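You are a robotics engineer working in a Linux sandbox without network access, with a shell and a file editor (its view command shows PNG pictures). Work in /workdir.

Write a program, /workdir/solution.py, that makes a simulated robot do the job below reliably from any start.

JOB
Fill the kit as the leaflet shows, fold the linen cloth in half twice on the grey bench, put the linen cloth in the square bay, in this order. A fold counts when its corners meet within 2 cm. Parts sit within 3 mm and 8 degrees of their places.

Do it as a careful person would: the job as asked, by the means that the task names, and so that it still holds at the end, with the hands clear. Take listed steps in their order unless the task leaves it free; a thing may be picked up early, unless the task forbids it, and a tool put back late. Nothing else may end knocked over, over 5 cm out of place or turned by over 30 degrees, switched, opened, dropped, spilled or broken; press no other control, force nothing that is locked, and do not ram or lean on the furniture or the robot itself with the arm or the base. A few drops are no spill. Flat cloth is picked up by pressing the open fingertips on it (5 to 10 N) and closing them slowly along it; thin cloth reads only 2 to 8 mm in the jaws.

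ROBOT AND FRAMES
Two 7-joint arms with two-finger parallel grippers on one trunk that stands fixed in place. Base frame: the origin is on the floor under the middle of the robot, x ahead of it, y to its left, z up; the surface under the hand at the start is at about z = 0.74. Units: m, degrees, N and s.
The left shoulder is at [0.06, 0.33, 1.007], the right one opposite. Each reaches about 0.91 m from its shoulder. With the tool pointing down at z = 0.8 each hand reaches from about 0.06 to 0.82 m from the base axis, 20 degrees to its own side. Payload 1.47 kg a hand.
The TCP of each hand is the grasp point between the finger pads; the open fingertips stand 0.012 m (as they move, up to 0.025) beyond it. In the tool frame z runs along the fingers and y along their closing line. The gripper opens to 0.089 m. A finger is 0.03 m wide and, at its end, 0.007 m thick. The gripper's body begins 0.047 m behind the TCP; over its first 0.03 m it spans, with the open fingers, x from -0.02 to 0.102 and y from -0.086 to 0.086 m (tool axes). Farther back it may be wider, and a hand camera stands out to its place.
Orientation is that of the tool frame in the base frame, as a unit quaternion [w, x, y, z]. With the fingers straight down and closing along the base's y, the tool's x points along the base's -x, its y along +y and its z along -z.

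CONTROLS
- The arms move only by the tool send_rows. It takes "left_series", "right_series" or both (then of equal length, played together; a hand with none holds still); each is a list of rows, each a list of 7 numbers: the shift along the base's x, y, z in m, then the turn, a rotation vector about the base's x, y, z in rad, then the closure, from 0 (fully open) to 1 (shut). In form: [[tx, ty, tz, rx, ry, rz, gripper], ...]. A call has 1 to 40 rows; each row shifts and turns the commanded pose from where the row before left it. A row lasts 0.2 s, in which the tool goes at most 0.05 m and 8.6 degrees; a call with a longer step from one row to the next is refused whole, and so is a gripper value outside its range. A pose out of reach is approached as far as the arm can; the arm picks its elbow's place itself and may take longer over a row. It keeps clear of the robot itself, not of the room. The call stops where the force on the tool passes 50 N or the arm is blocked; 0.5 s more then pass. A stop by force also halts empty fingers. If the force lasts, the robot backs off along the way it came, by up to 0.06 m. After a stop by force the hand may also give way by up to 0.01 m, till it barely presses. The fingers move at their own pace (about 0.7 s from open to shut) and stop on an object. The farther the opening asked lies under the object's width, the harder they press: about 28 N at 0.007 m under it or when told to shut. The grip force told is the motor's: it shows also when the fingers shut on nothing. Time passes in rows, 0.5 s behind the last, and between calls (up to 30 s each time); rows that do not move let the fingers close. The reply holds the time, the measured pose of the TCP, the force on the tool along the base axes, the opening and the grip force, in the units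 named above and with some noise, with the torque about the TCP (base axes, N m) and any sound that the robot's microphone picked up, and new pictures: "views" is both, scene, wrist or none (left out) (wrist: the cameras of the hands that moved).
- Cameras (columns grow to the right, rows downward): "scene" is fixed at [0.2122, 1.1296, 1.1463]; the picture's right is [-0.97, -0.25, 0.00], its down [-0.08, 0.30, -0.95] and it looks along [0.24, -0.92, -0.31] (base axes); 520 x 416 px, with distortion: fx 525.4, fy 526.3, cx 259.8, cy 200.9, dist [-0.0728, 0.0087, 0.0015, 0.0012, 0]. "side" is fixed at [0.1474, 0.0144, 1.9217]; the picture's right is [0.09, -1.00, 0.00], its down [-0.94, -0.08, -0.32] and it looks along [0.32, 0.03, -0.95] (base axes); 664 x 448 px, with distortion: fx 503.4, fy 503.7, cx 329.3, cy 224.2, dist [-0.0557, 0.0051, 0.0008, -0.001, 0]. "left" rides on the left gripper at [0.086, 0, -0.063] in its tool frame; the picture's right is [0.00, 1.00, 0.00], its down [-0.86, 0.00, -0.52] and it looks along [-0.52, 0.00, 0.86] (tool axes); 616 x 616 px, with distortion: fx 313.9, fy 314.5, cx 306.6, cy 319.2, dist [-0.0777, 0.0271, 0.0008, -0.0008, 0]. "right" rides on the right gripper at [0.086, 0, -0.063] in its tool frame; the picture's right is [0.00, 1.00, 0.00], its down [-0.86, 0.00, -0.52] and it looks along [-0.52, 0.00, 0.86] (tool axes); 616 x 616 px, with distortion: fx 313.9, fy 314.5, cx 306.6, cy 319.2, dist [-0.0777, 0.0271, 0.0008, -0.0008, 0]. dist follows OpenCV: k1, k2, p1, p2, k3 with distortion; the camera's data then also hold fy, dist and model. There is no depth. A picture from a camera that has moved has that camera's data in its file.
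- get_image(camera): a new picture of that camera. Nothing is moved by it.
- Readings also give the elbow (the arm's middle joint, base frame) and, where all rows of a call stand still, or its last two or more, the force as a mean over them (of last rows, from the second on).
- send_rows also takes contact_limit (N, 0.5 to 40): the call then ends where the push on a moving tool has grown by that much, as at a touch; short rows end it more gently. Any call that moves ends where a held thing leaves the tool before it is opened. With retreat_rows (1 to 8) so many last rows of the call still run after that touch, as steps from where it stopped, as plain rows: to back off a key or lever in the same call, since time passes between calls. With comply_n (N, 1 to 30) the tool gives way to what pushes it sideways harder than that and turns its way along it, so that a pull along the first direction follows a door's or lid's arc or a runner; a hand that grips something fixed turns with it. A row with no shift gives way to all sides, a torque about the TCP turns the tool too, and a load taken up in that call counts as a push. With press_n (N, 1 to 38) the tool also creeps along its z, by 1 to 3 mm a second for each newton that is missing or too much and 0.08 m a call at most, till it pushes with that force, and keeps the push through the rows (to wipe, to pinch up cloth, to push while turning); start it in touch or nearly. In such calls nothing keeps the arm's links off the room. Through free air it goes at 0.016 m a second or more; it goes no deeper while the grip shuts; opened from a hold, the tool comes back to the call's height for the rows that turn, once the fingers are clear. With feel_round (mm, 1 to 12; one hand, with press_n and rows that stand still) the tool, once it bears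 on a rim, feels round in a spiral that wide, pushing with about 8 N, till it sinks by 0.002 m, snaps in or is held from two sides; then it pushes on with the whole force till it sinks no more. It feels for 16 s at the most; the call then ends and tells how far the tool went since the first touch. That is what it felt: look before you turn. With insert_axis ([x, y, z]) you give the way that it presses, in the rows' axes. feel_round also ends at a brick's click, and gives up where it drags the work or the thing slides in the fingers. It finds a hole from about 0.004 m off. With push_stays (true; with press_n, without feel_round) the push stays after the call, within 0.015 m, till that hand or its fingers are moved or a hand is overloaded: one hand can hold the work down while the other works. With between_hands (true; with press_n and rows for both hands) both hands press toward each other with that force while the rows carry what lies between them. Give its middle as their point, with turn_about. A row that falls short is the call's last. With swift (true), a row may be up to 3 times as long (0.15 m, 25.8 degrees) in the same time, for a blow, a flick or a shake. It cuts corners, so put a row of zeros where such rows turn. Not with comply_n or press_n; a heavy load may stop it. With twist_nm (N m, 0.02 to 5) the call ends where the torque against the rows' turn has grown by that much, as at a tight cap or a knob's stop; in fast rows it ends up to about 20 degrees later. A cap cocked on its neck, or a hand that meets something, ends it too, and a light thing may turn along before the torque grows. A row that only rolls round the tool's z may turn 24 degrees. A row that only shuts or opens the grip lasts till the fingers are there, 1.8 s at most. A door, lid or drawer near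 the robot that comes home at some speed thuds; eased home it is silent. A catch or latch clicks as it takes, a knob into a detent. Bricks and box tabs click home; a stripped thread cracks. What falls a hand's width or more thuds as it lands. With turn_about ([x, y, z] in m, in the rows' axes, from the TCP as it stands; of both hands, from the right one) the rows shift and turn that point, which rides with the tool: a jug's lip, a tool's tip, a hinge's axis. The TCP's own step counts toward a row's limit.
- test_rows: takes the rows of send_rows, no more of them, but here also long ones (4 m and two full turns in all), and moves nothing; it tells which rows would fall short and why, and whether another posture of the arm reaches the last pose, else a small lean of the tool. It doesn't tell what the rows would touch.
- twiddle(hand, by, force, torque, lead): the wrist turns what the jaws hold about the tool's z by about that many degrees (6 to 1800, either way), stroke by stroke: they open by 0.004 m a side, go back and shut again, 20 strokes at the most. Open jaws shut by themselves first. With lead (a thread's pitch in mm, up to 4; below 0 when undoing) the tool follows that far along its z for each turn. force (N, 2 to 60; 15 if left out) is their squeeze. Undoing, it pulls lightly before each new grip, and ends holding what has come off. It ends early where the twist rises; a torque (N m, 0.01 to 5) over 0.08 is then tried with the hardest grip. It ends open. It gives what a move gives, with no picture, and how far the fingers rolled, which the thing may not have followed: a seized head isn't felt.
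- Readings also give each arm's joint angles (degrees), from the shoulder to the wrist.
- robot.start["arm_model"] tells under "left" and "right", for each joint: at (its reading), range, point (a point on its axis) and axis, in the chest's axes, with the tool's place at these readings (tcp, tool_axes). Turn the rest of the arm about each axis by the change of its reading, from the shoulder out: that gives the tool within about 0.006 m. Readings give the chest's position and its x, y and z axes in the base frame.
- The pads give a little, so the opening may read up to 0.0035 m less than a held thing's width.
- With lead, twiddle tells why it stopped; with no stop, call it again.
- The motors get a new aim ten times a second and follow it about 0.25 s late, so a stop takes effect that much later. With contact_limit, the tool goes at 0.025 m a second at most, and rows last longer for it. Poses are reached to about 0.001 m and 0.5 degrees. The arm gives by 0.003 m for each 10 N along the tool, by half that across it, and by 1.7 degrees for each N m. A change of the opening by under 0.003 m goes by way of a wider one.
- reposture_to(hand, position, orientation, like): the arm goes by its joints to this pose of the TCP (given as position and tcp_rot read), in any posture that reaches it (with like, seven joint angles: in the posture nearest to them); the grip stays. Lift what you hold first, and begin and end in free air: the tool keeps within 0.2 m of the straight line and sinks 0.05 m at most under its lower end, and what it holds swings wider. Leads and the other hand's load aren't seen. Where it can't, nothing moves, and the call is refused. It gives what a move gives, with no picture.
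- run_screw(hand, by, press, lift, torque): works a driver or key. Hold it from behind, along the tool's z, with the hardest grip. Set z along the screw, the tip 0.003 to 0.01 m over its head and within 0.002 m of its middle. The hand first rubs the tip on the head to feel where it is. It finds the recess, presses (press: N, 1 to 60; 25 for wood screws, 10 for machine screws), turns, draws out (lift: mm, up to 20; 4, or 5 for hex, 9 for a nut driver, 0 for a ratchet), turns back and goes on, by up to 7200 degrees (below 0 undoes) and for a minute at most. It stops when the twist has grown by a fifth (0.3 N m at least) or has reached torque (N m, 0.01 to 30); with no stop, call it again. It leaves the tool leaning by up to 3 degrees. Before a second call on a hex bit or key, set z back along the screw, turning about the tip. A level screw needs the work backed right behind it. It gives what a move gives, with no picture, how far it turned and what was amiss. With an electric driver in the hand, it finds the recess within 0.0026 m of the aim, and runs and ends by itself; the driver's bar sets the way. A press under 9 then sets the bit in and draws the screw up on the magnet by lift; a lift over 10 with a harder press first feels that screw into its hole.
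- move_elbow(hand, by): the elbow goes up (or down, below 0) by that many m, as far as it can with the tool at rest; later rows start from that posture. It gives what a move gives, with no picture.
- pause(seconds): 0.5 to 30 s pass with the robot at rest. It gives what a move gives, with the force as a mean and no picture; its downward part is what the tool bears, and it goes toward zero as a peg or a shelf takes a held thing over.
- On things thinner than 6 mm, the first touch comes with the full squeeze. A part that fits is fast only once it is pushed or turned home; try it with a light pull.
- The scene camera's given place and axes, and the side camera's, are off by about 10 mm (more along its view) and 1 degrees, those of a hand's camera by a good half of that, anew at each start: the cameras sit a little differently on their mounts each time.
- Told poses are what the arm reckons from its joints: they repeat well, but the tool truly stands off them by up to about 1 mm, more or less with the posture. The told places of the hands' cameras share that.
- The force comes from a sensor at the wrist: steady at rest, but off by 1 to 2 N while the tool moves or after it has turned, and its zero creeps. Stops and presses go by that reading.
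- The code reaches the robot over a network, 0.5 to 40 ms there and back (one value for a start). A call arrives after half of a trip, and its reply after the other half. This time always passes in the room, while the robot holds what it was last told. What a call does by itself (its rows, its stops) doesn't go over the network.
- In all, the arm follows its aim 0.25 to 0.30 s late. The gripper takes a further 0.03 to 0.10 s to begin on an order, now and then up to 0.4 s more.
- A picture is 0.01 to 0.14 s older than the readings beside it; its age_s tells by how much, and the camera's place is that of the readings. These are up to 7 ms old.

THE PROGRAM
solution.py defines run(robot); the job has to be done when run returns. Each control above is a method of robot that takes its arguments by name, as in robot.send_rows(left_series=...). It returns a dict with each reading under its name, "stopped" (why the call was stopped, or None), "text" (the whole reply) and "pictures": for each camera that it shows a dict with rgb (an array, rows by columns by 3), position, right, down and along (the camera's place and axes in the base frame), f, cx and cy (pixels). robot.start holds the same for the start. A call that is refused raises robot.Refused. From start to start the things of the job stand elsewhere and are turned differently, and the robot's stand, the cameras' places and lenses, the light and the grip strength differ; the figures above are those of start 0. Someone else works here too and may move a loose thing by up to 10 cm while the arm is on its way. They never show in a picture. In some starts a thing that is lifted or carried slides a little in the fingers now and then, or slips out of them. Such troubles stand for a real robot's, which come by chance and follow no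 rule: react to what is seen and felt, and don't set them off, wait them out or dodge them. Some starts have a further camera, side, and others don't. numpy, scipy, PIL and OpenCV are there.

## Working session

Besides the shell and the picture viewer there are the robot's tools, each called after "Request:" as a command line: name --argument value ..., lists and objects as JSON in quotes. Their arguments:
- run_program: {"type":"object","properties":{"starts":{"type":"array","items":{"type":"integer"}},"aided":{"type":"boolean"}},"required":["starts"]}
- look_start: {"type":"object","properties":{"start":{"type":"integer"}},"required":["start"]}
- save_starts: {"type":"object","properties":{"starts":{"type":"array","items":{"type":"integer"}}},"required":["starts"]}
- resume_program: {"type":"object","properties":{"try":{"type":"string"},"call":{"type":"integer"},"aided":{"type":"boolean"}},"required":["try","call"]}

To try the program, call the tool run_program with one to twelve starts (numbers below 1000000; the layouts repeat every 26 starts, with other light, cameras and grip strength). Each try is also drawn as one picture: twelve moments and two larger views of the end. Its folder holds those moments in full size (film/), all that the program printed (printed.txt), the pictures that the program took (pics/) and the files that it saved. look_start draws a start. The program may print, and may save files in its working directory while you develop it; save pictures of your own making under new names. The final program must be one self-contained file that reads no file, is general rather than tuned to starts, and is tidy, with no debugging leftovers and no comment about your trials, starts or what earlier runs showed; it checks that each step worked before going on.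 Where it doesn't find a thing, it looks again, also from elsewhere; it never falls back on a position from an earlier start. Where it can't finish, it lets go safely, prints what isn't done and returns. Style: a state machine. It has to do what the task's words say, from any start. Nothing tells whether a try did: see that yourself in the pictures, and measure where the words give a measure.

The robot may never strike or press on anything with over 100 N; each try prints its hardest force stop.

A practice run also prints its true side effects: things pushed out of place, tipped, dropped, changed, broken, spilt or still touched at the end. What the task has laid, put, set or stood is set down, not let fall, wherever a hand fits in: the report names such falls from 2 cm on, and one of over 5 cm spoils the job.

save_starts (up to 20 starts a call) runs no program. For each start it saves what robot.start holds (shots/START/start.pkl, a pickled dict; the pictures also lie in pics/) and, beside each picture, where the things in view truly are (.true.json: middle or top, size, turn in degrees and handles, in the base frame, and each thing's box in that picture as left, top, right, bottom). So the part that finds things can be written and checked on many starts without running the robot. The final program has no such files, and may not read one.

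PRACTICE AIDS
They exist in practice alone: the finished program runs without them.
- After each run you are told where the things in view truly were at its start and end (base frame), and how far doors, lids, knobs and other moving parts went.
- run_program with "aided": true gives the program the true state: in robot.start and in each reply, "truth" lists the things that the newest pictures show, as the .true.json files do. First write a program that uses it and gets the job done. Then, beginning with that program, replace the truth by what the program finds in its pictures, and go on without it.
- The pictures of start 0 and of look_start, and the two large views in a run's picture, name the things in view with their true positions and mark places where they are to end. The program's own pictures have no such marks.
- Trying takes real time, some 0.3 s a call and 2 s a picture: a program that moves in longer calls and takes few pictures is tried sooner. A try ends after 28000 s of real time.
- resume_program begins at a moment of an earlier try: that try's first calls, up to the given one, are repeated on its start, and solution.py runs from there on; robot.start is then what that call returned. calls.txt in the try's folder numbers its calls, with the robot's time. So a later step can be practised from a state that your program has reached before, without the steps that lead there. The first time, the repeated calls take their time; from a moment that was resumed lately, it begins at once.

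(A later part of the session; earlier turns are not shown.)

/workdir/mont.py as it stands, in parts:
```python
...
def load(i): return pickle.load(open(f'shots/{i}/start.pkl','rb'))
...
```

View /workdir/v/side0.png

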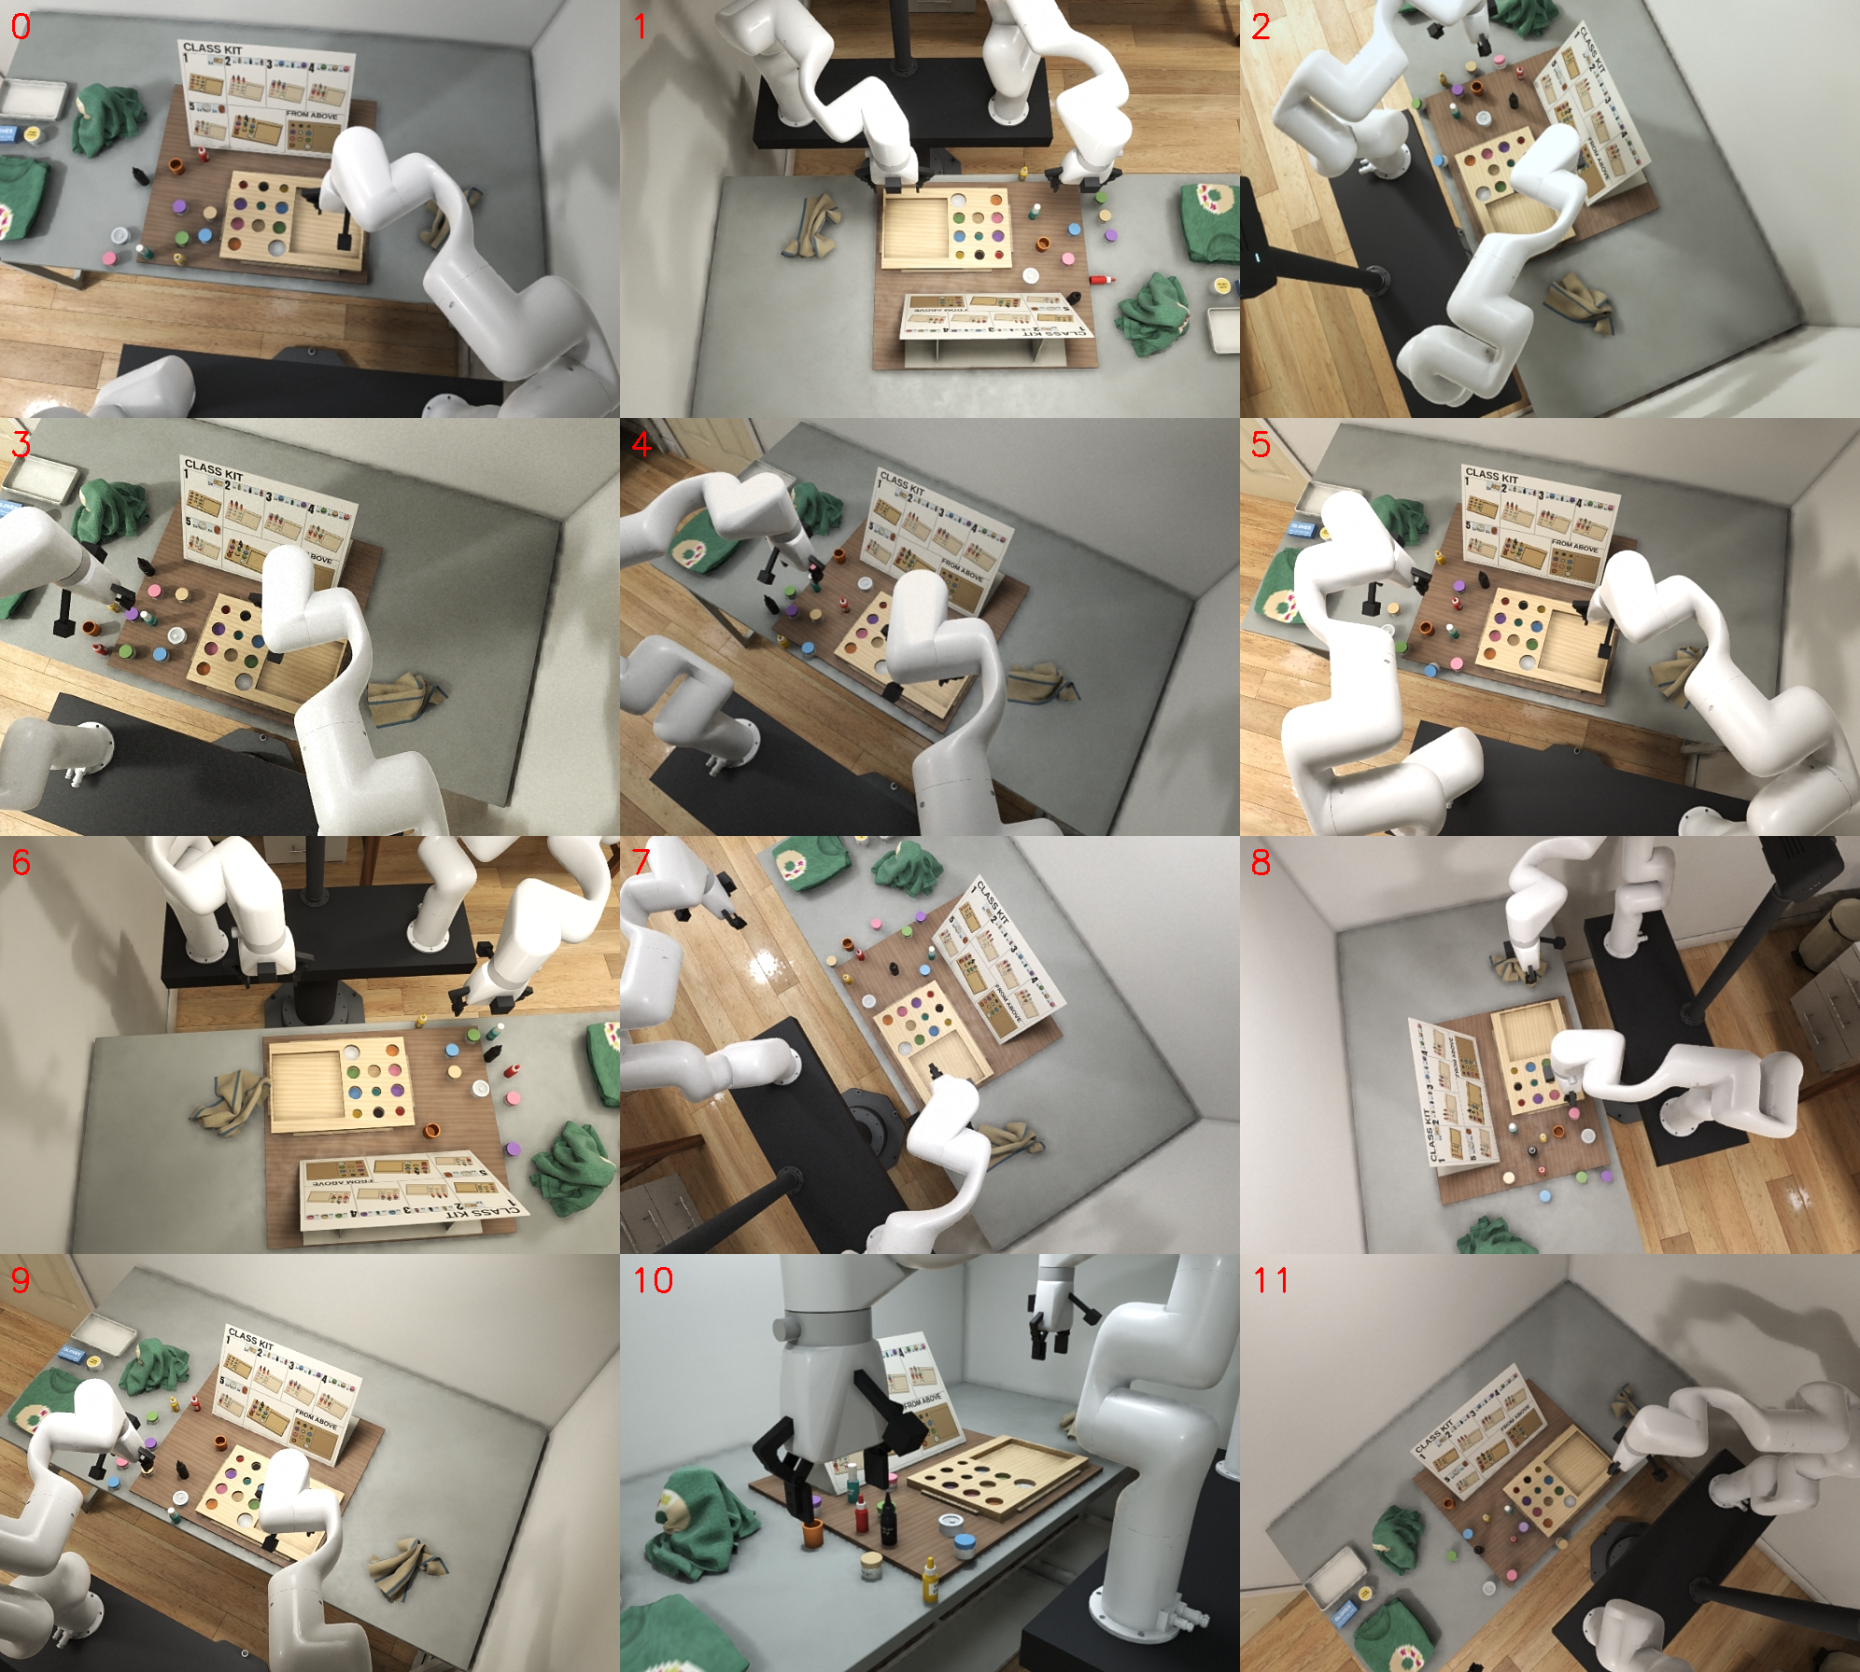

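```bash
cd /workdir; cat > stats.py <<'E'
import json,pickle,numpy as np,glob
def truth(i):
    d={}
    for f in glob.glob(f'shots/{i}/pics/*.true.json'):
        for x in json.load(open(f))['things']:
            d[x['name']]=x
    return d
PARTS=['green gel jar', 'blue gel jar', 'pink gel jar', 'purple gel jar', 'beige gel jar', 'ring mould', 'mixing beaker', 'gloss bottle', 'yellow tint bottle', 'red tint bottle', 'small resin bottle']
if __name__=='__main__':
  names=set()
  for i in range(32):
    t=truth(i); names|=set(t)
    k=t['class kit']; c=t['linen cloth']
    P=np.array([t[n]['centre'] for n in PARTS])
    D=np.linalg.norm(P[:,None,:2]-P[None,:,:2],axis=2)+np.eye(11)
    rel=P-np.array(k['centre'])
    print(i,'kit',k['centre'][:2],k['yaw'],'bench',np.round(np.array(t['grey bench']['top'])-k['centre'],3)[:2],'cloth',np.round(np.array(c['centre'])-k['centre'],3)[:2],c['lies_open'],'rel x',rel[:,0].min().round(3),rel[:,0].max().round(3),'y',rel[:,1].min().round(3),rel[:,1].max().round(3),'mind',D.min().round(3),[(n,t[n]['tilt']) for n in PARTS if t[n]['tilt']>0])
  print(names)
  for i in range(32):
    t=truth(i)
    for n in t:
      if n not in PARTS and n not in ('linen cloth','grey bench','square bay','class kit','kit board') and i<11: print(i,t[n],t['class kit']['centre'])
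E
python3 stats.py
```

```text
0 kit [0.512, 0.077] -90.0 bench [0.223 0.128] cloth [ 0.059 -0.401] 0.25 rel x -0.148 0.154 y 0.218 0.456 mind 0.055 []
1 kit [0.462, 0.127] -90.0 bench [0.223 0.128] cloth [ 0.008 -0.373] 0.26 rel x -0.165 0.206 y 0.228 0.466 mind 0.056 [('red tint bottle', 90)]
2 kit [0.362, 0.077] -90.0 bench [0.223 0.128] cloth [ 0.069 -0.369] 0.27 rel x -0.163 0.159 y 0.182 0.428 mind 0.06 [('green gel jar', 29), ('blue gel jar', 28), ('pink gel jar', 26)]
3 kit [0.412, -0.023] -90.0 bench [0.223 0.128] cloth [ 0.013 -0.359] 0.25 rel x -0.115 0.123 y 0.242 0.464 mind 0.052 []
4 kit [0.512, 0.077] -90.0 bench [0.223 0.128] cloth [ 0.119 -0.359] 0.25 rel x -0.166 0.154 y 0.234 0.426 mind 0.067 []
5 kit [0.462, 0.177] -90.0 bench [0.223 0.128] cloth [ 0.013 -0.399] 0.27 rel x -0.161 0.167 y 0.221 0.46 mind 0.057 [('blue gel jar', 30)]
6 kit [0.512, 0.027] -90.0 bench [0.223 0.128] cloth [ 0.046 -0.281] 0.3 rel x -0.161 0.191 y 0.215 0.453 mind 0.06 []
7 kit [0.512, 0.127] -90.0 bench [0.223 0.128] cloth [ 0.051 -0.388] 0.29 rel x -0.137 0.191 y 0.222 0.448 mind 0.057 []
8 kit [0.462, 0.027] -90.0 bench [0.223 0.128] cloth [-0.002 -0.342] 0.28 rel x -0.122 0.167 y 0.218 0.438 mind 0.051 []
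9 kit [0.562, 0.027] -90.0 bench [0.223 0.128] cloth [ 0.016 -0.418] 0.26 rel x -0.16 0.181 y 0.219 0.465 mind 0.057 []
10 kit [0.462, 0.077] -90.0 bench [0.223 0.128] cloth [ 0.026 -0.431] 0.26 rel x -0.159 0.168 y 0.211 0.437 mind 0.058 []
11 kit [0.512, 0.077] -90.0 bench [0.223 0.128] cloth [ 0.013 -0.383] 0.24 rel x -0.163 0.208 y 0.158 0.46 mind 0.051 [('beige gel jar', 27)]
12 kit [0.462, 0.127] -90.0 bench [0.223 0.128] cloth [ 0.051 -0.401] 0.27 rel x -0.162 0.177 y 0.218 0.459 mind 0.078 [('beige gel jar', 30), ('red tint bottle', 90)]
13 kit [0.512, 0.177] -90.0 bench [0.223 0.128] cloth [-0.021 -0.391] 0.27 rel x -0.135 0.209 y 0.218 0.432 mind 0.061 []
14 kit [0.462, 0.077] -90.0 bench [0.223 0.128] cloth [ 0.027 -0.309] 0.28 rel x -0.129 0.152 y 0.228 0.466 mind 0.058 [('mixing beaker', 89)]
15 kit [0.412, 0.077] -90.0 bench [0.223 0.128] cloth [ 0.078 -0.405] 0.24 rel x -0.146 0.149 y 0.214 0.457 mind 0.059 []
16 kit [0.512, -0.023] -90.0 bench [0.223 0.128] cloth [ 0.07  -0.355] 0.24 rel x -0.129 0.202 y 0.217 0.463 mind 0.051 []
17 kit [0.562, 0.127] -90.0 bench [0.223 0.128] cloth [-0.016 -0.359] 0.25 rel x -0.133 0.199 y 0.213 0.454 mind 0.046 [('mixing beaker', 89)]
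18 kit [0.462, 0.027] -90.0 bench [0.223 0.128] cloth [ 0.095 -0.384] 0.25 rel x -0.127 0.178 y 0.245 0.458 mind 0.028 [('small resin bottle', 90)]
19 kit [0.462, 0.127] -90.0 bench [0.223 0.128] cloth [-0.003 -0.331] 0.28 rel x -0.139 0.201 y 0.228 0.462 mind 0.065 []
20 kit [0.562, 0.077] -90.0 bench [0.223 0.128] cloth [-0.023 -0.336] 0.27 rel x -0.163 0.188 y 0.159 0.439 mind 0.057 [('purple gel jar', 27)]
21 kit [0.462, 0.077] -90.0 bench [0.223 0.128] cloth [ 0.058 -0.318] 0.28 rel x -0.162 0.182 y 0.227 0.462 mind 0.057 []
22 kit [0.512, -0.073] -90.0 bench [0.223 0.128] cloth [ 0.021 -0.333] 0.3 rel x -0.16 0.203 y 0.226 0.461 mind 0.056 []
23 kit [0.362, 0.077] -90.0 bench [0.223 0.128] cloth [ 0.033 -0.363] 0.27 rel x -0.144 0.169 y 0.214 0.44 mind 0.06 []
24 kit [0.512, 0.027] -90.0 bench [0.223 0.128] cloth [ 0.062 -0.359] 0.25 rel x -0.162 0.185 y 0.173 0.443 mind 0.055 [('beige gel jar', 29), ('mixing beaker', 90)]
25 kit [0.512, 0.077] -90.0 bench [0.223 0.128] cloth [ 0.057 -0.377] 0.28 rel x -0.162 0.2 y 0.218 0.464 mind 0.056 [('blue gel jar', 30), ('beige gel jar', 29)]
26 kit [0.512, 0.077] -90.0 bench [0.223 0.128] cloth [ 0.059 -0.401] 0.25 rel x -0.148 0.154 y 0.218 0.456 mind 0.055 []
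27 kit [0.462, 0.127] -90.0 bench [0.223 0.128] cloth [ 0.008 -0.373] 0.26 rel x -0.165 0.206 y 0.228 0.466 mind 0.056 [('red tint bottle', 90)]
28 kit [0.362, 0.077] -90.0 bench [0.223 0.128] cloth [ 0.069 -0.369] 0.27 rel x -0.163 0.159 y 0.182 0.428 mind 0.06 [('green gel jar', 29), ('blue gel jar', 28), ('pink gel jar', 26)]
29 kit [0.412, -0.023] -90.0 bench [0.223 0.128] cloth [ 0.012 -0.359] 0.25 rel x -0.115 0.123 y 0.242 0.464 mind 0.052 []
30 kit [0.512, 0.077] -90.0 bench [0.223 0.128] cloth [ 0.119 -0.359] 0.25 rel x -0.166 0.154 y 0.234 0.426 mind 0.067 []
31 kit [0.462, 0.177] -90.0 bench [0.223 0.128] cloth [ 0.013 -0.399] 0.27 rel x -0.161 0.167 y 0.221 0.46 mind 0.057 [('blue gel jar', 30)]
{'green gel jar', 'gloss bottle', 'class kit leaflet', 'blue gel jar', 'grey bench', 'red tint bottle', 'pink gel jar', 'kit board', 'class kit', 'yellow tint bottle', 'linen cloth', 'mixing beaker', 'purple gel jar', 'small resin bottle', 'square bay', 'beige gel jar', 'folded green t-shirt', 'ring mould'}
2 {'name': 'class kit leaflet', 'centre': [0.644, 0.175, 0.885], 'size': [0.42, 0.193, 0.265], 'yaw': -90.0, 'tilt': 0, 'foot_top_z': [0.752, 1.017], 'box': [-17, 303, 300, 544]} [0.362, 0.077, 0.762]
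7 {'name': 'folded green t-shirt', 'centre': [0.499, 0.907, 0.771], 'size': [0.215, 0.244, 0.021], 'yaw': -89.0, 'tilt': 0, 'foot_top_z': [0.761, 0.781], 'box': [375, 342, 534, 459]} [0.512, 0.127, 0.762]
10 {'name': 'folded green t-shirt', 'centre': [0.449, 0.857, 0.771], 'size': [0.215, 0.244, 0.021], 'yaw': -89.0, 'tilt': 0, 'foot_top_z': [0.761, 0.781], 'box': [371, 304, 560, 451]} [0.462, 0.077, 0.762]
```

View /workdir/v/side1.png

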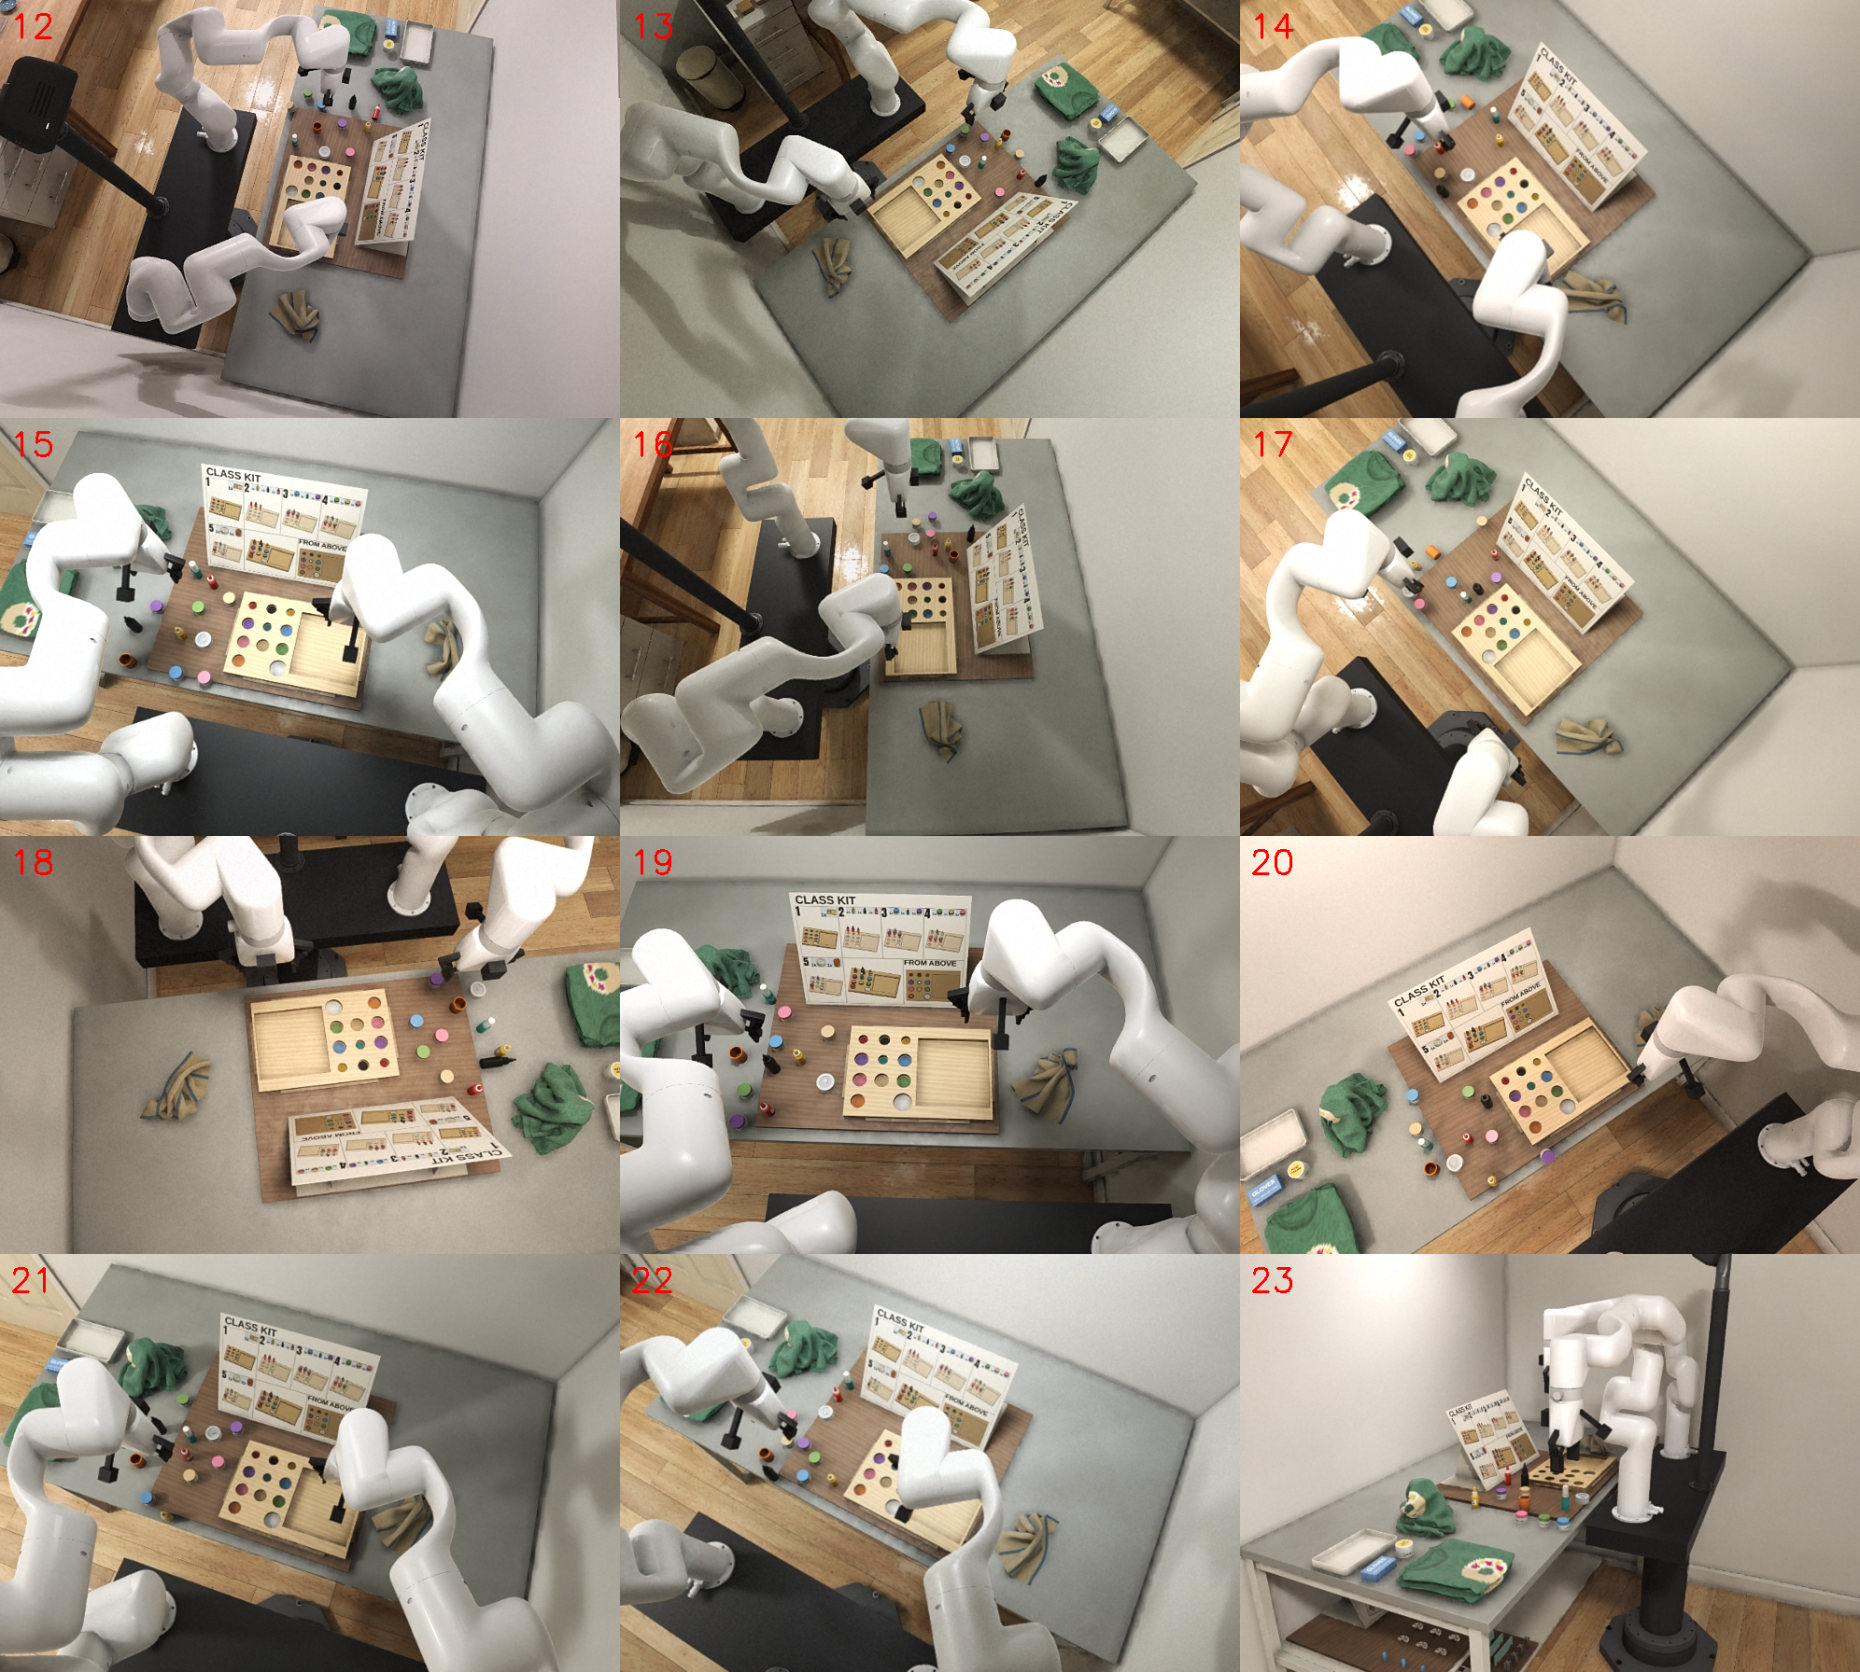

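```bash
cd /workdir; mkdir -p dev; cat > dev/lib0.py <<'E'
import numpy as np, cv2, time, pickle
from scipy.spatial.transform import Rotation as Rot

def quat_R(q): return Rot.from_quat([q[1],q[2],q[3],q[0]]).as_matrix()
def R_quat(R):
    q=Rot.from_matrix(R).as_quat(); return [float(q[3]),float(q[0]),float(q[1]),float(q[2])]
def rz(d): return Rot.from_euler('z',d,degrees=True).as_matrix()
def ry(d): return Rot.from_euler('y',d,degrees=True).as_matrix()
def rx(d): return Rot.from_euler('x',d,degrees=True).as_matrix()
DOWN=np.diag([-1.,1.,-1.])
def down(yaw=0,pitch=0): return rz(yaw)@ry(-pitch)@DOWN

class Bot:
    def __init__(s,robot):
        s.r=robot; s.last=dict(robot.start); s.truth={}
        s.grip={'left':0.,'right':0.}
        s.note(robot.start)
        for h in s.grip: s.grip[h]=0. if s.last[h+'_opening']>0.085 else 1.
    def note(s,rep):
        s.last.update(rep)
        tr=rep.get('truth')
        if tr:
            if isinstance(tr,dict): tr=tr.get('things',tr)
            for t in tr: s.truth[t['name']]=t
        return rep
    def pos(s,h): return np.array(s.last[h+'_position'])
    def R(s,h): return quat_R(s.last[h+'_tcp_rot'])
    def rows(s,h,way,step=0.04,turn=8.):
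        p,R=s.pos(h),s.R(h); g=s.grip[h]; out=[]
        for w in way:
            p2=np.array(w[0],float) if w[0] is not None else p
            R2=w[1] if len(w)>1 and w[1] is not None else R
            g2=w[2] if len(w)>2 and w[2] is not None else g
            st=w[3] if len(w)>3 else step
            rv=Rot.from_matrix(R2@R.T).as_rotvec()
            n=int(max(1,np.ceil(np.linalg.norm(p2-p)/st),np.ceil(np.degrees(np.linalg.norm(rv))/turn)))
            for i in range(n): out.append([*((p2-p)/n),*(rv/n),g+(g2-g)*(i+1)/n])
            p,R,g=p2,R2,g2
        return [[float(x) for x in r] for r in out]
    def send(s,h,rows,**kw):
        kw.setdefault('views','none')
        for i in range(0,len(rows),40):
            rep=s.note(s.r.send_rows(**{h+'_series':rows[i:i+40]},**kw))
            s.grip[h]=rows[i:i+40][-1][6]
            if rep['stopped']: print('STOP',h,rep['stopped']); break
        return rep
    def go(s,h,*way,step=0.04,**kw): return s.send(h,s.rows(h,way,step),**kw)
    def pic(s,c):
        rep=s.note(s.r.get_image(camera=c)); return rep['pictures'][c]
E
cat > dev/e1.py <<'E'
def run(robot):
    b=Bot(robot)
    print(robot.start.keys())
    print(type(robot.start['truth']), str(robot.start['truth'])[:300])
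    K=np.array(b.truth['class kit']['centre'])
    t=time.time()
    def show(rep): print(round(time.time()-t,1),rep['text'].replace('\n',' | '))
    show(b.go('right',([0.45,-0.3,1.05],down())))
    show(b.go('left',([0.45,0.4,1.08],down())))
    show(b.go('left',([K[0]+0.12,K[1]+0.20,0.99],down(0,25))))
    b.pic('left')
    show(b.go('left',([K[0]+0.12,K[1]+0.02,0.99],down(0,25))))
    b.pic('left')
    show(b.go('left',([K[0]+0.12,K[1]+0.02,0.90],down(0,25))))
    b.pic('left')
    show(b.go('left',([K[0]+0.12,K[1]+0.20,0.90],down(0,25))))
    b.pic('left')
    show(b.go('left',([K[0]-0.05,K[1]+0.08,0.90],down(0,-15))))
    b.pic('left')
    show(b.go('left',([K[0]-0.05,K[1]+0.33,0.92],down(0,-15))))
    b.pic('left')
    C=np.array(b.truth['linen cloth']['centre'])
    show(b.go('right',([C[0]-0.03,C[1],0.90],down(0,-15))))
    b.pic('right')
    rep=robot.test_rows(left_series=[[0,-0.3,-0.1,0,0,0,0],[0,-0.2,0,0,0,0,0],[0,-0.1,0,0,0,0,0],[0,-0.1,0,0,0,0,0]])
    print(rep)
E
cat dev/lib0.py dev/e1.py > solution.py
```

```text
(no output)
```

Request:
run_program --starts '[0]' --aided true

```text
start 0: the program ran to its end; ended at 18 s after 17 calls; force stops 0; side effects: none; picture: runs/003_start0/film.png
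truly, at the start (base frame, m): green gel jar middle [0.432, 0.355, 0.766], turned -100.0 degrees; blue gel jar middle [0.445, 0.298, 0.766], turned 0.0 degrees; pink gel jar middle [0.364, 0.533, 0.754], turned -78.0 degrees; purple gel jar middle [0.515, 0.377, 0.766], turned 95.0 degrees; beige gel jar middle [0.505, 0.295, 0.766], turned 107.0 degrees; ring mould middle [0.427, 0.523, 0.751], turned 147.0 degrees; mixing beaker middle [0.626, 0.405, 0.772], turned 27.0 degrees; gloss bottle middle [0.385, 0.438, 0.791], turned 125.0 degrees; yellow tint bottle middle [0.377, 0.35, 0.787], turned -49.0 degrees; red tint bottle middle [0.666, 0.339, 0.787], turned 37.0 degrees; small resin bottle middle [0.588, 0.497, 0.787], turned 167.0 degrees; linen cloth middle [0.571, -0.324, 0.76], its own corners [[0.644, -0.424, 0.741], [0.592, -0.345, 0.741], [0.525, -0.253, 0.741], [0.463, -0.361, 0.741]], 25% lying open; grey bench top [0.735, 0.205, 0.74], turned -90.0 degrees; square bay top [0.512, -0.006, 0.757], turned -90.0 degrees; class kit middle [0.512, 0.077, 0.762], turned -90.0 degrees; kit board middle [0.63, 0.175, 0.75], turned -90.0 degrees
truly, at the end (base frame, m): green gel jar middle [0.432, 0.355, 0.766], turned -100.0 degrees; blue gel jar middle [0.445, 0.298, 0.766], turned 0.0 degrees; pink gel jar middle [0.364, 0.533, 0.754], turned -78.0 degrees; purple gel jar middle [0.515, 0.377, 0.766], turned 95.0 degrees; beige gel jar middle [0.505, 0.295, 0.766], turned 107.0 degrees; ring mould middle [0.427, 0.523, 0.751], turned 147.0 degrees; mixing beaker middle [0.626, 0.405, 0.772], turned 27.0 degrees; gloss bottle middle [0.385, 0.438, 0.791], turned 125.0 degrees; yellow tint bottle middle [0.377, 0.35, 0.787], turned -49.0 degrees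; red tint bottle middle [0.666, 0.339, 0.787], turned 37.0 degrees; small resin bottle middle [0.588, 0.497, 0.787], turned 167.0 degrees; linen cloth middle [0.571, -0.324, 0.76], its own corners [[0.644, -0.424, 0.741], [0.592, -0.345, 0.741], [0.525, -0.253, 0.741], [0.463, -0.361, 0.741]], 25% lying open; grey bench top [0.735, 0.205, 0.74], turned -90.0 degrees; square bay top [0.512, -0.006, 0.757], turned -90.0 degrees; kit board middle [0.63, 0.175, 0.75], turned -90.0 degrees; class kit middle [0.512, 0.077, 0.762], turned -90.0 degrees
he shoulder); short by 0.081 m and 0.0 degrees; no clear posture reaches the last pose from here)', 'truth': [{'name': 'green gel jar', 'centre': [0.432, 0.355, 0.766], 'size': [0.034, 0.034, 0.029], 'yaw': -100.0, 'tilt': 0, 'foot_top_z': [0.752, 0.781]}, {'name': 'blue gel jar', 'centre': [0.445, 0.298, 0.766], 'size': [0.034, 0.034, 0.029], 'yaw': 0.0, 'tilt': 0, 'foot_top_z': [0.752, 0.781]}, {'name': 'pink gel jar', 'centre': [0.364, 0.533, 0.754], 'size': [0.034, 0.034, 0.029], 'yaw': -78.0, 'tilt': 0, 'foot_top_z': [0.74, 0.769]}, {'name': 'purple gel jar', 'centre': [0.515, 0.377, 0.766], 'size': [0.034, 0.034, 0.029], 'yaw': 95.0, 'tilt': 0, 'foot_top_z': [0.752, 0.781]}, {'name': 'beige gel jar', 'centre': [0.505, 0.295, 0.766], 'size': [0.034, 0.034, 0.029], 'yaw': 107.0, 'tilt': 0, 'foot_top_z': [0.752, 0.781]}, {'name': 'ring mould', 'centre': [0.427, 0.523, 0.751], 'size': [0.044, 0.044, 0.022], 'yaw': 147.0, 'tilt': 0, 'foot_top_z': [0.74, 0.762]}, {'name': 'mixing beaker', 'centre': [0.626, 0.405, 0.772], 'size': [0.035, 0.033, 0.04], 'yaw': 27.0, 'tilt': 0, 'foot_top_z': [0.752, 0.792]}, {'name': 'gloss bottle', 'centre': [0.385, 0.438, 0.791], 'size': [0.024, 0.024, 0.078], 'yaw': 125.0, 'tilt': 0, 'foot_top_z':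 [0.752, 0.83]}, {'name': 'yellow tint bottle', 'centre': [0.377, 0.35, 0.787], 'size': [0.023, 0.023, 0.07], 'yaw': -49.0, 'tilt': 0, 'foot_top_z': [0.752, 0.822]}, {'name': 'red tint bottle', 'centre': [0.666, 0.339, 0.787], 'size': [0.023, 0.023, 0.07], 'yaw': 37.0, 'tilt': 0, 'foot_top_z': [0.752, 0.822]}, {'name': 'small resin bottle', 'centre': [0.588, 0.497, 0.787], 'size': [0.028, 0.028, 0.094], 'yaw': 167.0, 'tilt': 0, 'foot_top_z': [0.74, 0.834]}, {'name': 'linen cloth', 'centre': [0.571, -0.324, 0.76], 'corners': [[0.463, -0.361, 0.741], [0.644, -0.424, 0.741], [0.639, -0.299, 0.75], [0.494, -0.257, 0.751]], 'top_z': 0.806, 'own_corners': [[0.644, -0.424, 0.741], [0.592, -0.345, 0.741], [0.525, -0.253, 0.741], [0.463, -0.361, 0.741]], 'lies_open': 0.25}, {'name': 'grey bench', 'top': [0.735, 0.205, 0.74], 'size': [1.56, 0.78], 'yaw': -90.0}, {'name': 'square bay', 'top': [0.512, -0.006, 0.757], 'size': [0.174, 0.174], 'yaw': -90.0}, {'name': 'kit board', 'centre': [0.63, 0.175, 0.75], 'size': [0.59, 0.53, 0.02], 'yaw': -90.0, 'tilt': 0, 'foot_top_z': [0.74, 0.76]}, {'name': 'class kit', 'centre': [0.512, 0.077, 0.762], 'size': [0.356, 0.236, 0.02], 'yaw': -90.0, 'tilt': 0, 'foot_top_z': [0.752, 0.772]}], 'pictures': {}}
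```

```bash
cd /workdir; ls -R runs/003_start0 | head -60; cat runs/003_start0/calls.txt | cut -c1-200; cut -c1-900 runs/003_start0/printed.txt | head -16 | sed -n '1,5p;12,14p'
```

```text
runs/003_start0:
calls.txt
film
film.png
pics
printed.txt
solution.py

runs/003_start0/film:
00_0s.png
01_0s.png
02_7s.png
03_7s.png
04_7s.png
05_12s.png
06_12s.png
07_18s.png
08_18s.png
09_18s.png
10_18s.png
11_18s.png

runs/003_start0/pics:
000_left.json
000_left.png
000_right.json
000_right.png
000_scene.json
000_scene.png
000_side.json
000_side.png
005_left.json
005_left.png
007_left.json
007_left.png
009_left.json
009_left.png
012_left.json
012_left.png
014_left.json
014_left.png
016_left.json
016_left.png
019_right.json
019_right.png
1 2.0 s send_rows
2 4.4 s send_rows
3 7.1 s send_rows
4 7.1 s get_image
5 8.7 s send_rows
6 8.7 s get_image
7 10.7 s send_rows
8 10.8 s get_image
9 12.3 s send_rows
10 12.4 s get_image
11 14.3 s send_rows
12 14.3 s get_image
13 16.4 s send_rows
14 16.5 s get_image
15 18.4 s send_rows
16 18.4 s get_image
17 18.5 s test_rows
dict_keys(['stopped', 'text', 't', 'left_position', 'left_tcp_rot', 'left_contact_force', 'left_wrist_torque', 'left_opening', 'left_gripper_force', 'left_joint angles', 'left_elbow', 'right_position', 'right_tcp_rot', 'right_contact_force', 'right_wrist_torque', 'right_opening', 'right_gripper_force', 'right_joint angles', 'right_elbow', 'chest position', 'chest axes', 'truth', 'pictures', 'arm_model'])
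<class 'list'> [{'name': 'green gel jar', 'centre': [0.432, 0.355, 0.766], 'size': [0.034, 0.034, 0.029], 'yaw': -100.0, 'tilt': 0, 'foot_top_z': [0.752, 0.781]}, {'name': 'blue gel jar', 'centre': [0.445, 0.298, 0.766], 'size': [0.034, 0.034, 0.029], 'yaw': 0.0, 'tilt': 0, 'foot_top_z': [0.752, 0.781]}, {'name': 
1.1 t: 2.0 | left_position: [0.2748, 0.6682, 1.0673] | left_tcp_rot: [0.0, 0.0, 1.0, 0.0] | left_contact_force: [-0.4, -0.2, -0.2] | left_wrist_torque: [0.03, -0.05, 0.01] | left_opening: 0.0887 | left_gripper_force: 0.0 | left_joint angles: [-29.9, -16.8, -23.7, 116.2, -6.8, 79.4, 128.6] | left_elbow: [0.016, 0.3291, 1.3008] | right_position: [0.45, -0.3, 1.0495] | right_tcp_rot: [0.0, -0.001, 1.0, 0.002] | right_contact_force: [0.1, -0.5, -0.1] | right_wrist_torque: [0.07, 0.02, 0.01] | right_opening: 0.0887 | right_gripper_force: 0.1 | right_joint angles: [14.3, -17.3, -8.6, 120.8, -2.5, 76.3, -173.4] | right_elbow: [0.026, -0.3469, 1.302] | right joints allow a turn about the tool's z of: [360.0, 0.0] | chest position: [-0.0002, 0.0, 1.0069] | chest axes: [[1.0, -0.0001, 0.0], [0.0001, 1.0, -0.0001], [0.0, 0.0001, 1.0]]
2.4 t: 4.4 | left_position: [0.4503, 0.3996, 1.0802] | left_tcp_rot: [-0.001, 0.0, 1.0, 0.001] | left_contact_force: [0.3, -0.2, -0.1] | left_wrist_torque: [0.02, 0.04, 0.01] | left_opening: 0.0887 | left_gripper_force: 0.1 | left_joint angles: [-17.2, -15.9, 6.1, 114.7, 1.6, 81.2, 168.4] | left_elbow: [0.033, 0.3158, 1.3028] | right_position: [0.4501, -0.3003, 1.0498] | right_tcp_rot: [0.0, 0.0, 1.0, 0.0] | right_contact_force: [-0.2, -0.2, 0.1] | right_wrist_torque: [0.03, -0.03, 0.0] | right_opening: 0.0887 | right_gripper_force: 0.1 | right_joint angles: [14.3, -17.3, -8.6, 120.8, -2.6, 76.3, -173.3] | right_elbow: [0.026, -0.3469, 1.302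] | left joints allow a turn about the tool's z of: [360.0, -10.0] | chest position: [-0.0002, 0.0, 1.0069] | chest axes: [[1.0, -0.0001, 0.0], [0.0001, 1.0, 0.0], [0.0, 0.0, 1.0]]
3.7 t: 7.1 | left_position: [0.6319, 0.2784, 0.9898] | left_tcp_rot: [0.216, -0.001, 0.976, 0.0] | left_contact_force: [-0.1, 0.5, -0.3] | left_wrist_torque: [-0.08, -0.04, -0.04] | left_opening: 0.0887 | left_gripper_force: 0.1 | left_joint angles: [-99.5, -14.8, 101.7, 117.8, 21.0, 35.4, 171.2] | left_elbow: [0.125, 0.2552, 1.2879] | right_position: [0.4501, -0.3002, 1.0498] | right_tcp_rot: [0.0, 0.0, 1.0, 0.0] | right_contact_force: [0.1, -0.1, 0.2] | right_wrist_torque: [0.02, 0.01, 0.01] | right_opening: 0.0887 | right_gripper_force: 0.1 | right_joint angles: [14.3, -17.3, -8.6, 120.7, -2.6, 76.4, -173.3] | right_elbow: [0.026, -0.3469, 1.302] | left joints allow a turn about the tool's z of: [360.0, -30.0] | chest position: [-0.0002, 0.0, 1.0069] | chest axes: [[1.0, 0.0, 0.0], [0.0, 1.0, 0.0], [0.0, 0.0, 1.0]]
14.7 t: 18.4 | left_position: [0.4623, 0.4063, 0.9201] | left_tcp_rot: [-0.132, 0.001, 0.991, -0.003] | left_contact_force: [0.2, -0.4, -0.2] | left_wrist_torque: [0.05, 0.03, 0.0] | left_opening: 0.0887 | left_gripper_force: 0.0 | left_joint angles: [-111.2, -36.8, 89.1, 117.4, 30.5, 81.1, 143.4] | left_elbow: [0.1718, 0.186, 1.2421] | right_position: [0.4517, -0.3031, 1.0491] | right_tcp_rot: [-0.001, 0.004, 1.0, -0.003] | right_contact_force: [0.0, -0.3, 0.1] | right_wrist_torque: [0.04, -0.01, 0.01] | right_opening: 0.0887 | right_gripper_force: 0.1 | right_joint angles: [76.8, -36.1, -55.2, 118.8, -29.3, 84.9, -148.9] | right_elbow: [0.068, -0.4839, 1.262] | right joints allow a turn about the tool's z of: [350.0, -60.0] | the right forearm leant on something, up to 42 N | chest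 position: [-0.0001, 0.0001, 1.0069] | chest axes: [[1.0, 0.0001, -0.0001], [-0.0001, 1.0, -0.0002], [0.00
{'stopped': None, 'text': 'left hand would fall short: row 2, 3, 4 (row 2: joint 7 at its end (1 is at the shoulder); short by 0.081 m and 0.0 degrees; no clear posture reaches the last pose from here)', 'left hand would fall short': 'row 2, 3, 4 (row 2: joint 7 at its end (1 is at the shoulder); short by 0.081 m and 0.0 degrees; no clear posture reaches the last pose from here)', 'truth': [{'name': 'green gel jar', 'centre': [0.432, 0.355, 0.766], 'size': [0.034, 0.034, 0.029], 'yaw': -100.0, 'tilt': 0, 'foot_top_z': [0.752, 0.781]}, {'name': 'blue gel jar', 'centre': [0.445, 0.298, 0.766], 'size': [0.034, 0.034, 0.029], 'yaw': 0.0, 'tilt': 0, 'foot_top_z': [0.752, 0.781]}, {'name': 'pink gel jar', 'centre': [0.364, 0.533, 0.754], 'size': [0.034, 0.034, 0.029], 'yaw': -78.0, 'tilt': 0, 'foot_top_z': [0.74, 0.769]}, {'name': 'purple gel jar', 'centre': [0.515, 0.377, 0.766], 'size': [0.0
```

```bash
cd /workdir; sed -n '6,11p' runs/003_start0/printed.txt | cut -c1-1100 | sed 's/left_contact.*left_joint/.. left_joint/; s/right_contact.*right_joint/.. right_joint/'; python3 -c "
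import cv2,numpy as np
d='runs/003_start0/pics/'
a=[cv2.rotate(cv2.imread(d+f+'.png'),cv2.ROTATE_180) for f in ['005_left','007_left','009_left','012_left','014_left','016_left']]
cv2.imwrite('v/a.png',np.vstack([np.hstack(a[:3]),np.hstack(a[3:])]))
cv2.imwrite('v/b.png',cv2.resize(cv2.imread(d+'019_right.png'),None,fx=1.6,fy=1.6,interpolation=cv2.INTER_CUBIC))
"
```

```text
5.8 t: 8.7 | left_position: [0.6318, 0.097, 0.9892] | left_tcp_rot: [0.217, -0.001, 0.976, 0.002] | .. left_joint angles: [-89.4, -45.3, 96.1, 103.1, 48.9, 51.5, 174.5] | left_elbow: [0.11, 0.1169, 1.2092] | right_position: [0.45, -0.3003, 1.0498] | right_tcp_rot: [0.0, 0.0, 1.0, 0.0] | .. right_joint angles: [14.3, -17.3, -8.6, 120.8, -2.6, 76.3, -173.3] | right_elbow: [0.026, -0.3469, 1.302] | left joints allow a turn about the tool's z of: [360.0, -10.0] | chest position: [-0.0002, 0.0, 1.0069] | chest axes: [[1.0, -0.0001, 0.0], [0.0001, 1.0, 0.0], [0.0, 0.0, 1.0]]
7.5 t: 10.7 | left_position: [0.6327, 0.096, 0.9005] | left_tcp_rot: [0.217, 0.004, 0.976, -0.002] | .. left_joint angles: [-93.1, -49.3, 105.9, 108.4, 57.9, 41.5, 169.1] | left_elbow: [0.1229, 0.102, 1.1871] | right_position: [0.4501, -0.3001, 1.0498] | right_tcp_rot: [0.0, 0.0, 1.0, 0.0] | .. right_joint angles: [14.3, -17.3, -8.6, 120.7, -2.6, 76.4, -173.3] | right_elbow: [0.026, -0.3469, 1.302] | left joints allow a turn about the tool's z of: [360.0, -10.0] | chest position: [-0.0002, 0.0, 1.0069] | chest axes: [[1.0, 0.0, 0.0], [0.0, 1.0, 0.0], [0.0, 0.0, 1.0]]
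9.1 t: 12.3 | left_position: [0.6318, 0.2765, 0.8998] | left_tcp_rot: [0.218, -0.002, 0.976, -0.004] | .. left_joint angles: [-103.6, -38.6, 103.8, 119.9, 62.2, 36.9, 144.8] | left_elbow: [0.1549, 0.1552, 1.2281] | right_position: [0.45, -0.3002, 1.0498] | right_tcp_rot: [0.0, 0.0, 1.0, 0.0] | .. right_joint angles: [14.3, -17.3, -8.6, 120.8, -2.6, 76.3, -173.3] | right_elbow: [0.026, -0.3469, 1.302] | left joints allow a turn about the tool's z of: [360.0, -30.0] | chest position: [-0.0002, 0.0, 1.0069] | chest axes: [[1.0, 0.0, 0.0], [0.0, 1.0, 0.0001], [0.0, -0.0001, 1.0]]
11.0 t: 14.3 | left_position: [0.4619, 0.1578, 0.9004] | left_tcp_rot: [-0.129, 0.002, 0.992, 0.004] | .. left_joint angles: [-88.6, -42.8, 94.1, 112.7, 42.4, 85.3, 168.8] | left_elbow: [0.107, 0.127, 1.2189] | right_position: [0.45, -0.3003, 1.0498] | right_tcp_rot: [0.0, 0.0, 1.0, 0.0] | .. right_joint angles: [14.3, -17.3, -8.6, 120.7, -2.6, 76.4, -173.3] | right_elbow: [0.026, -0.3469, 1.302] | left joints allow a turn about the tool's z of: [360.0, -20.0] | chest position: [-0.0002, 0.0, 1.0069] | chest axes: [[1.0, -0.0001, 0.0], [0.0001, 1.0, 0.0], [0.0, 0.0, 1.0]]
13.0 t: 16.4 | left_position: [0.4621, 0.407, 0.9204] | left_tcp_rot: [-0.132, 0.0, 0.991, -0.003] | .. left_joint angles: [-111.3, -36.7, 89.1, 117.3, 30.5, 81.1, 143.3] | left_elbow: [0.1721, 0.1872, 1.242] | right_position: [0.4501, -0.2999, 1.0498] | right_tcp_rot: [0.0, 0.0, 1.0, 0.0] | .. right_joint angles: [14.3, -17.3, -8.5, 120.7, -2.6, 76.3, -173.3] | right_elbow: [0.026, -0.3469, 1.302] | left joints allow a turn about the tool's z of: [340.0, -50.0] | chest position: [-0.0002, 0.0, 1.0069] | chest axes: [[1.0, 0.0001, 0.0], [-0.0001, 1.0, 0.0], [0.0, 0.0, 1.0]]
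STOP right stopped in row 1 (right hand): the arm was blocked (forearm on something outside); the commanded pose is now the measured one
```

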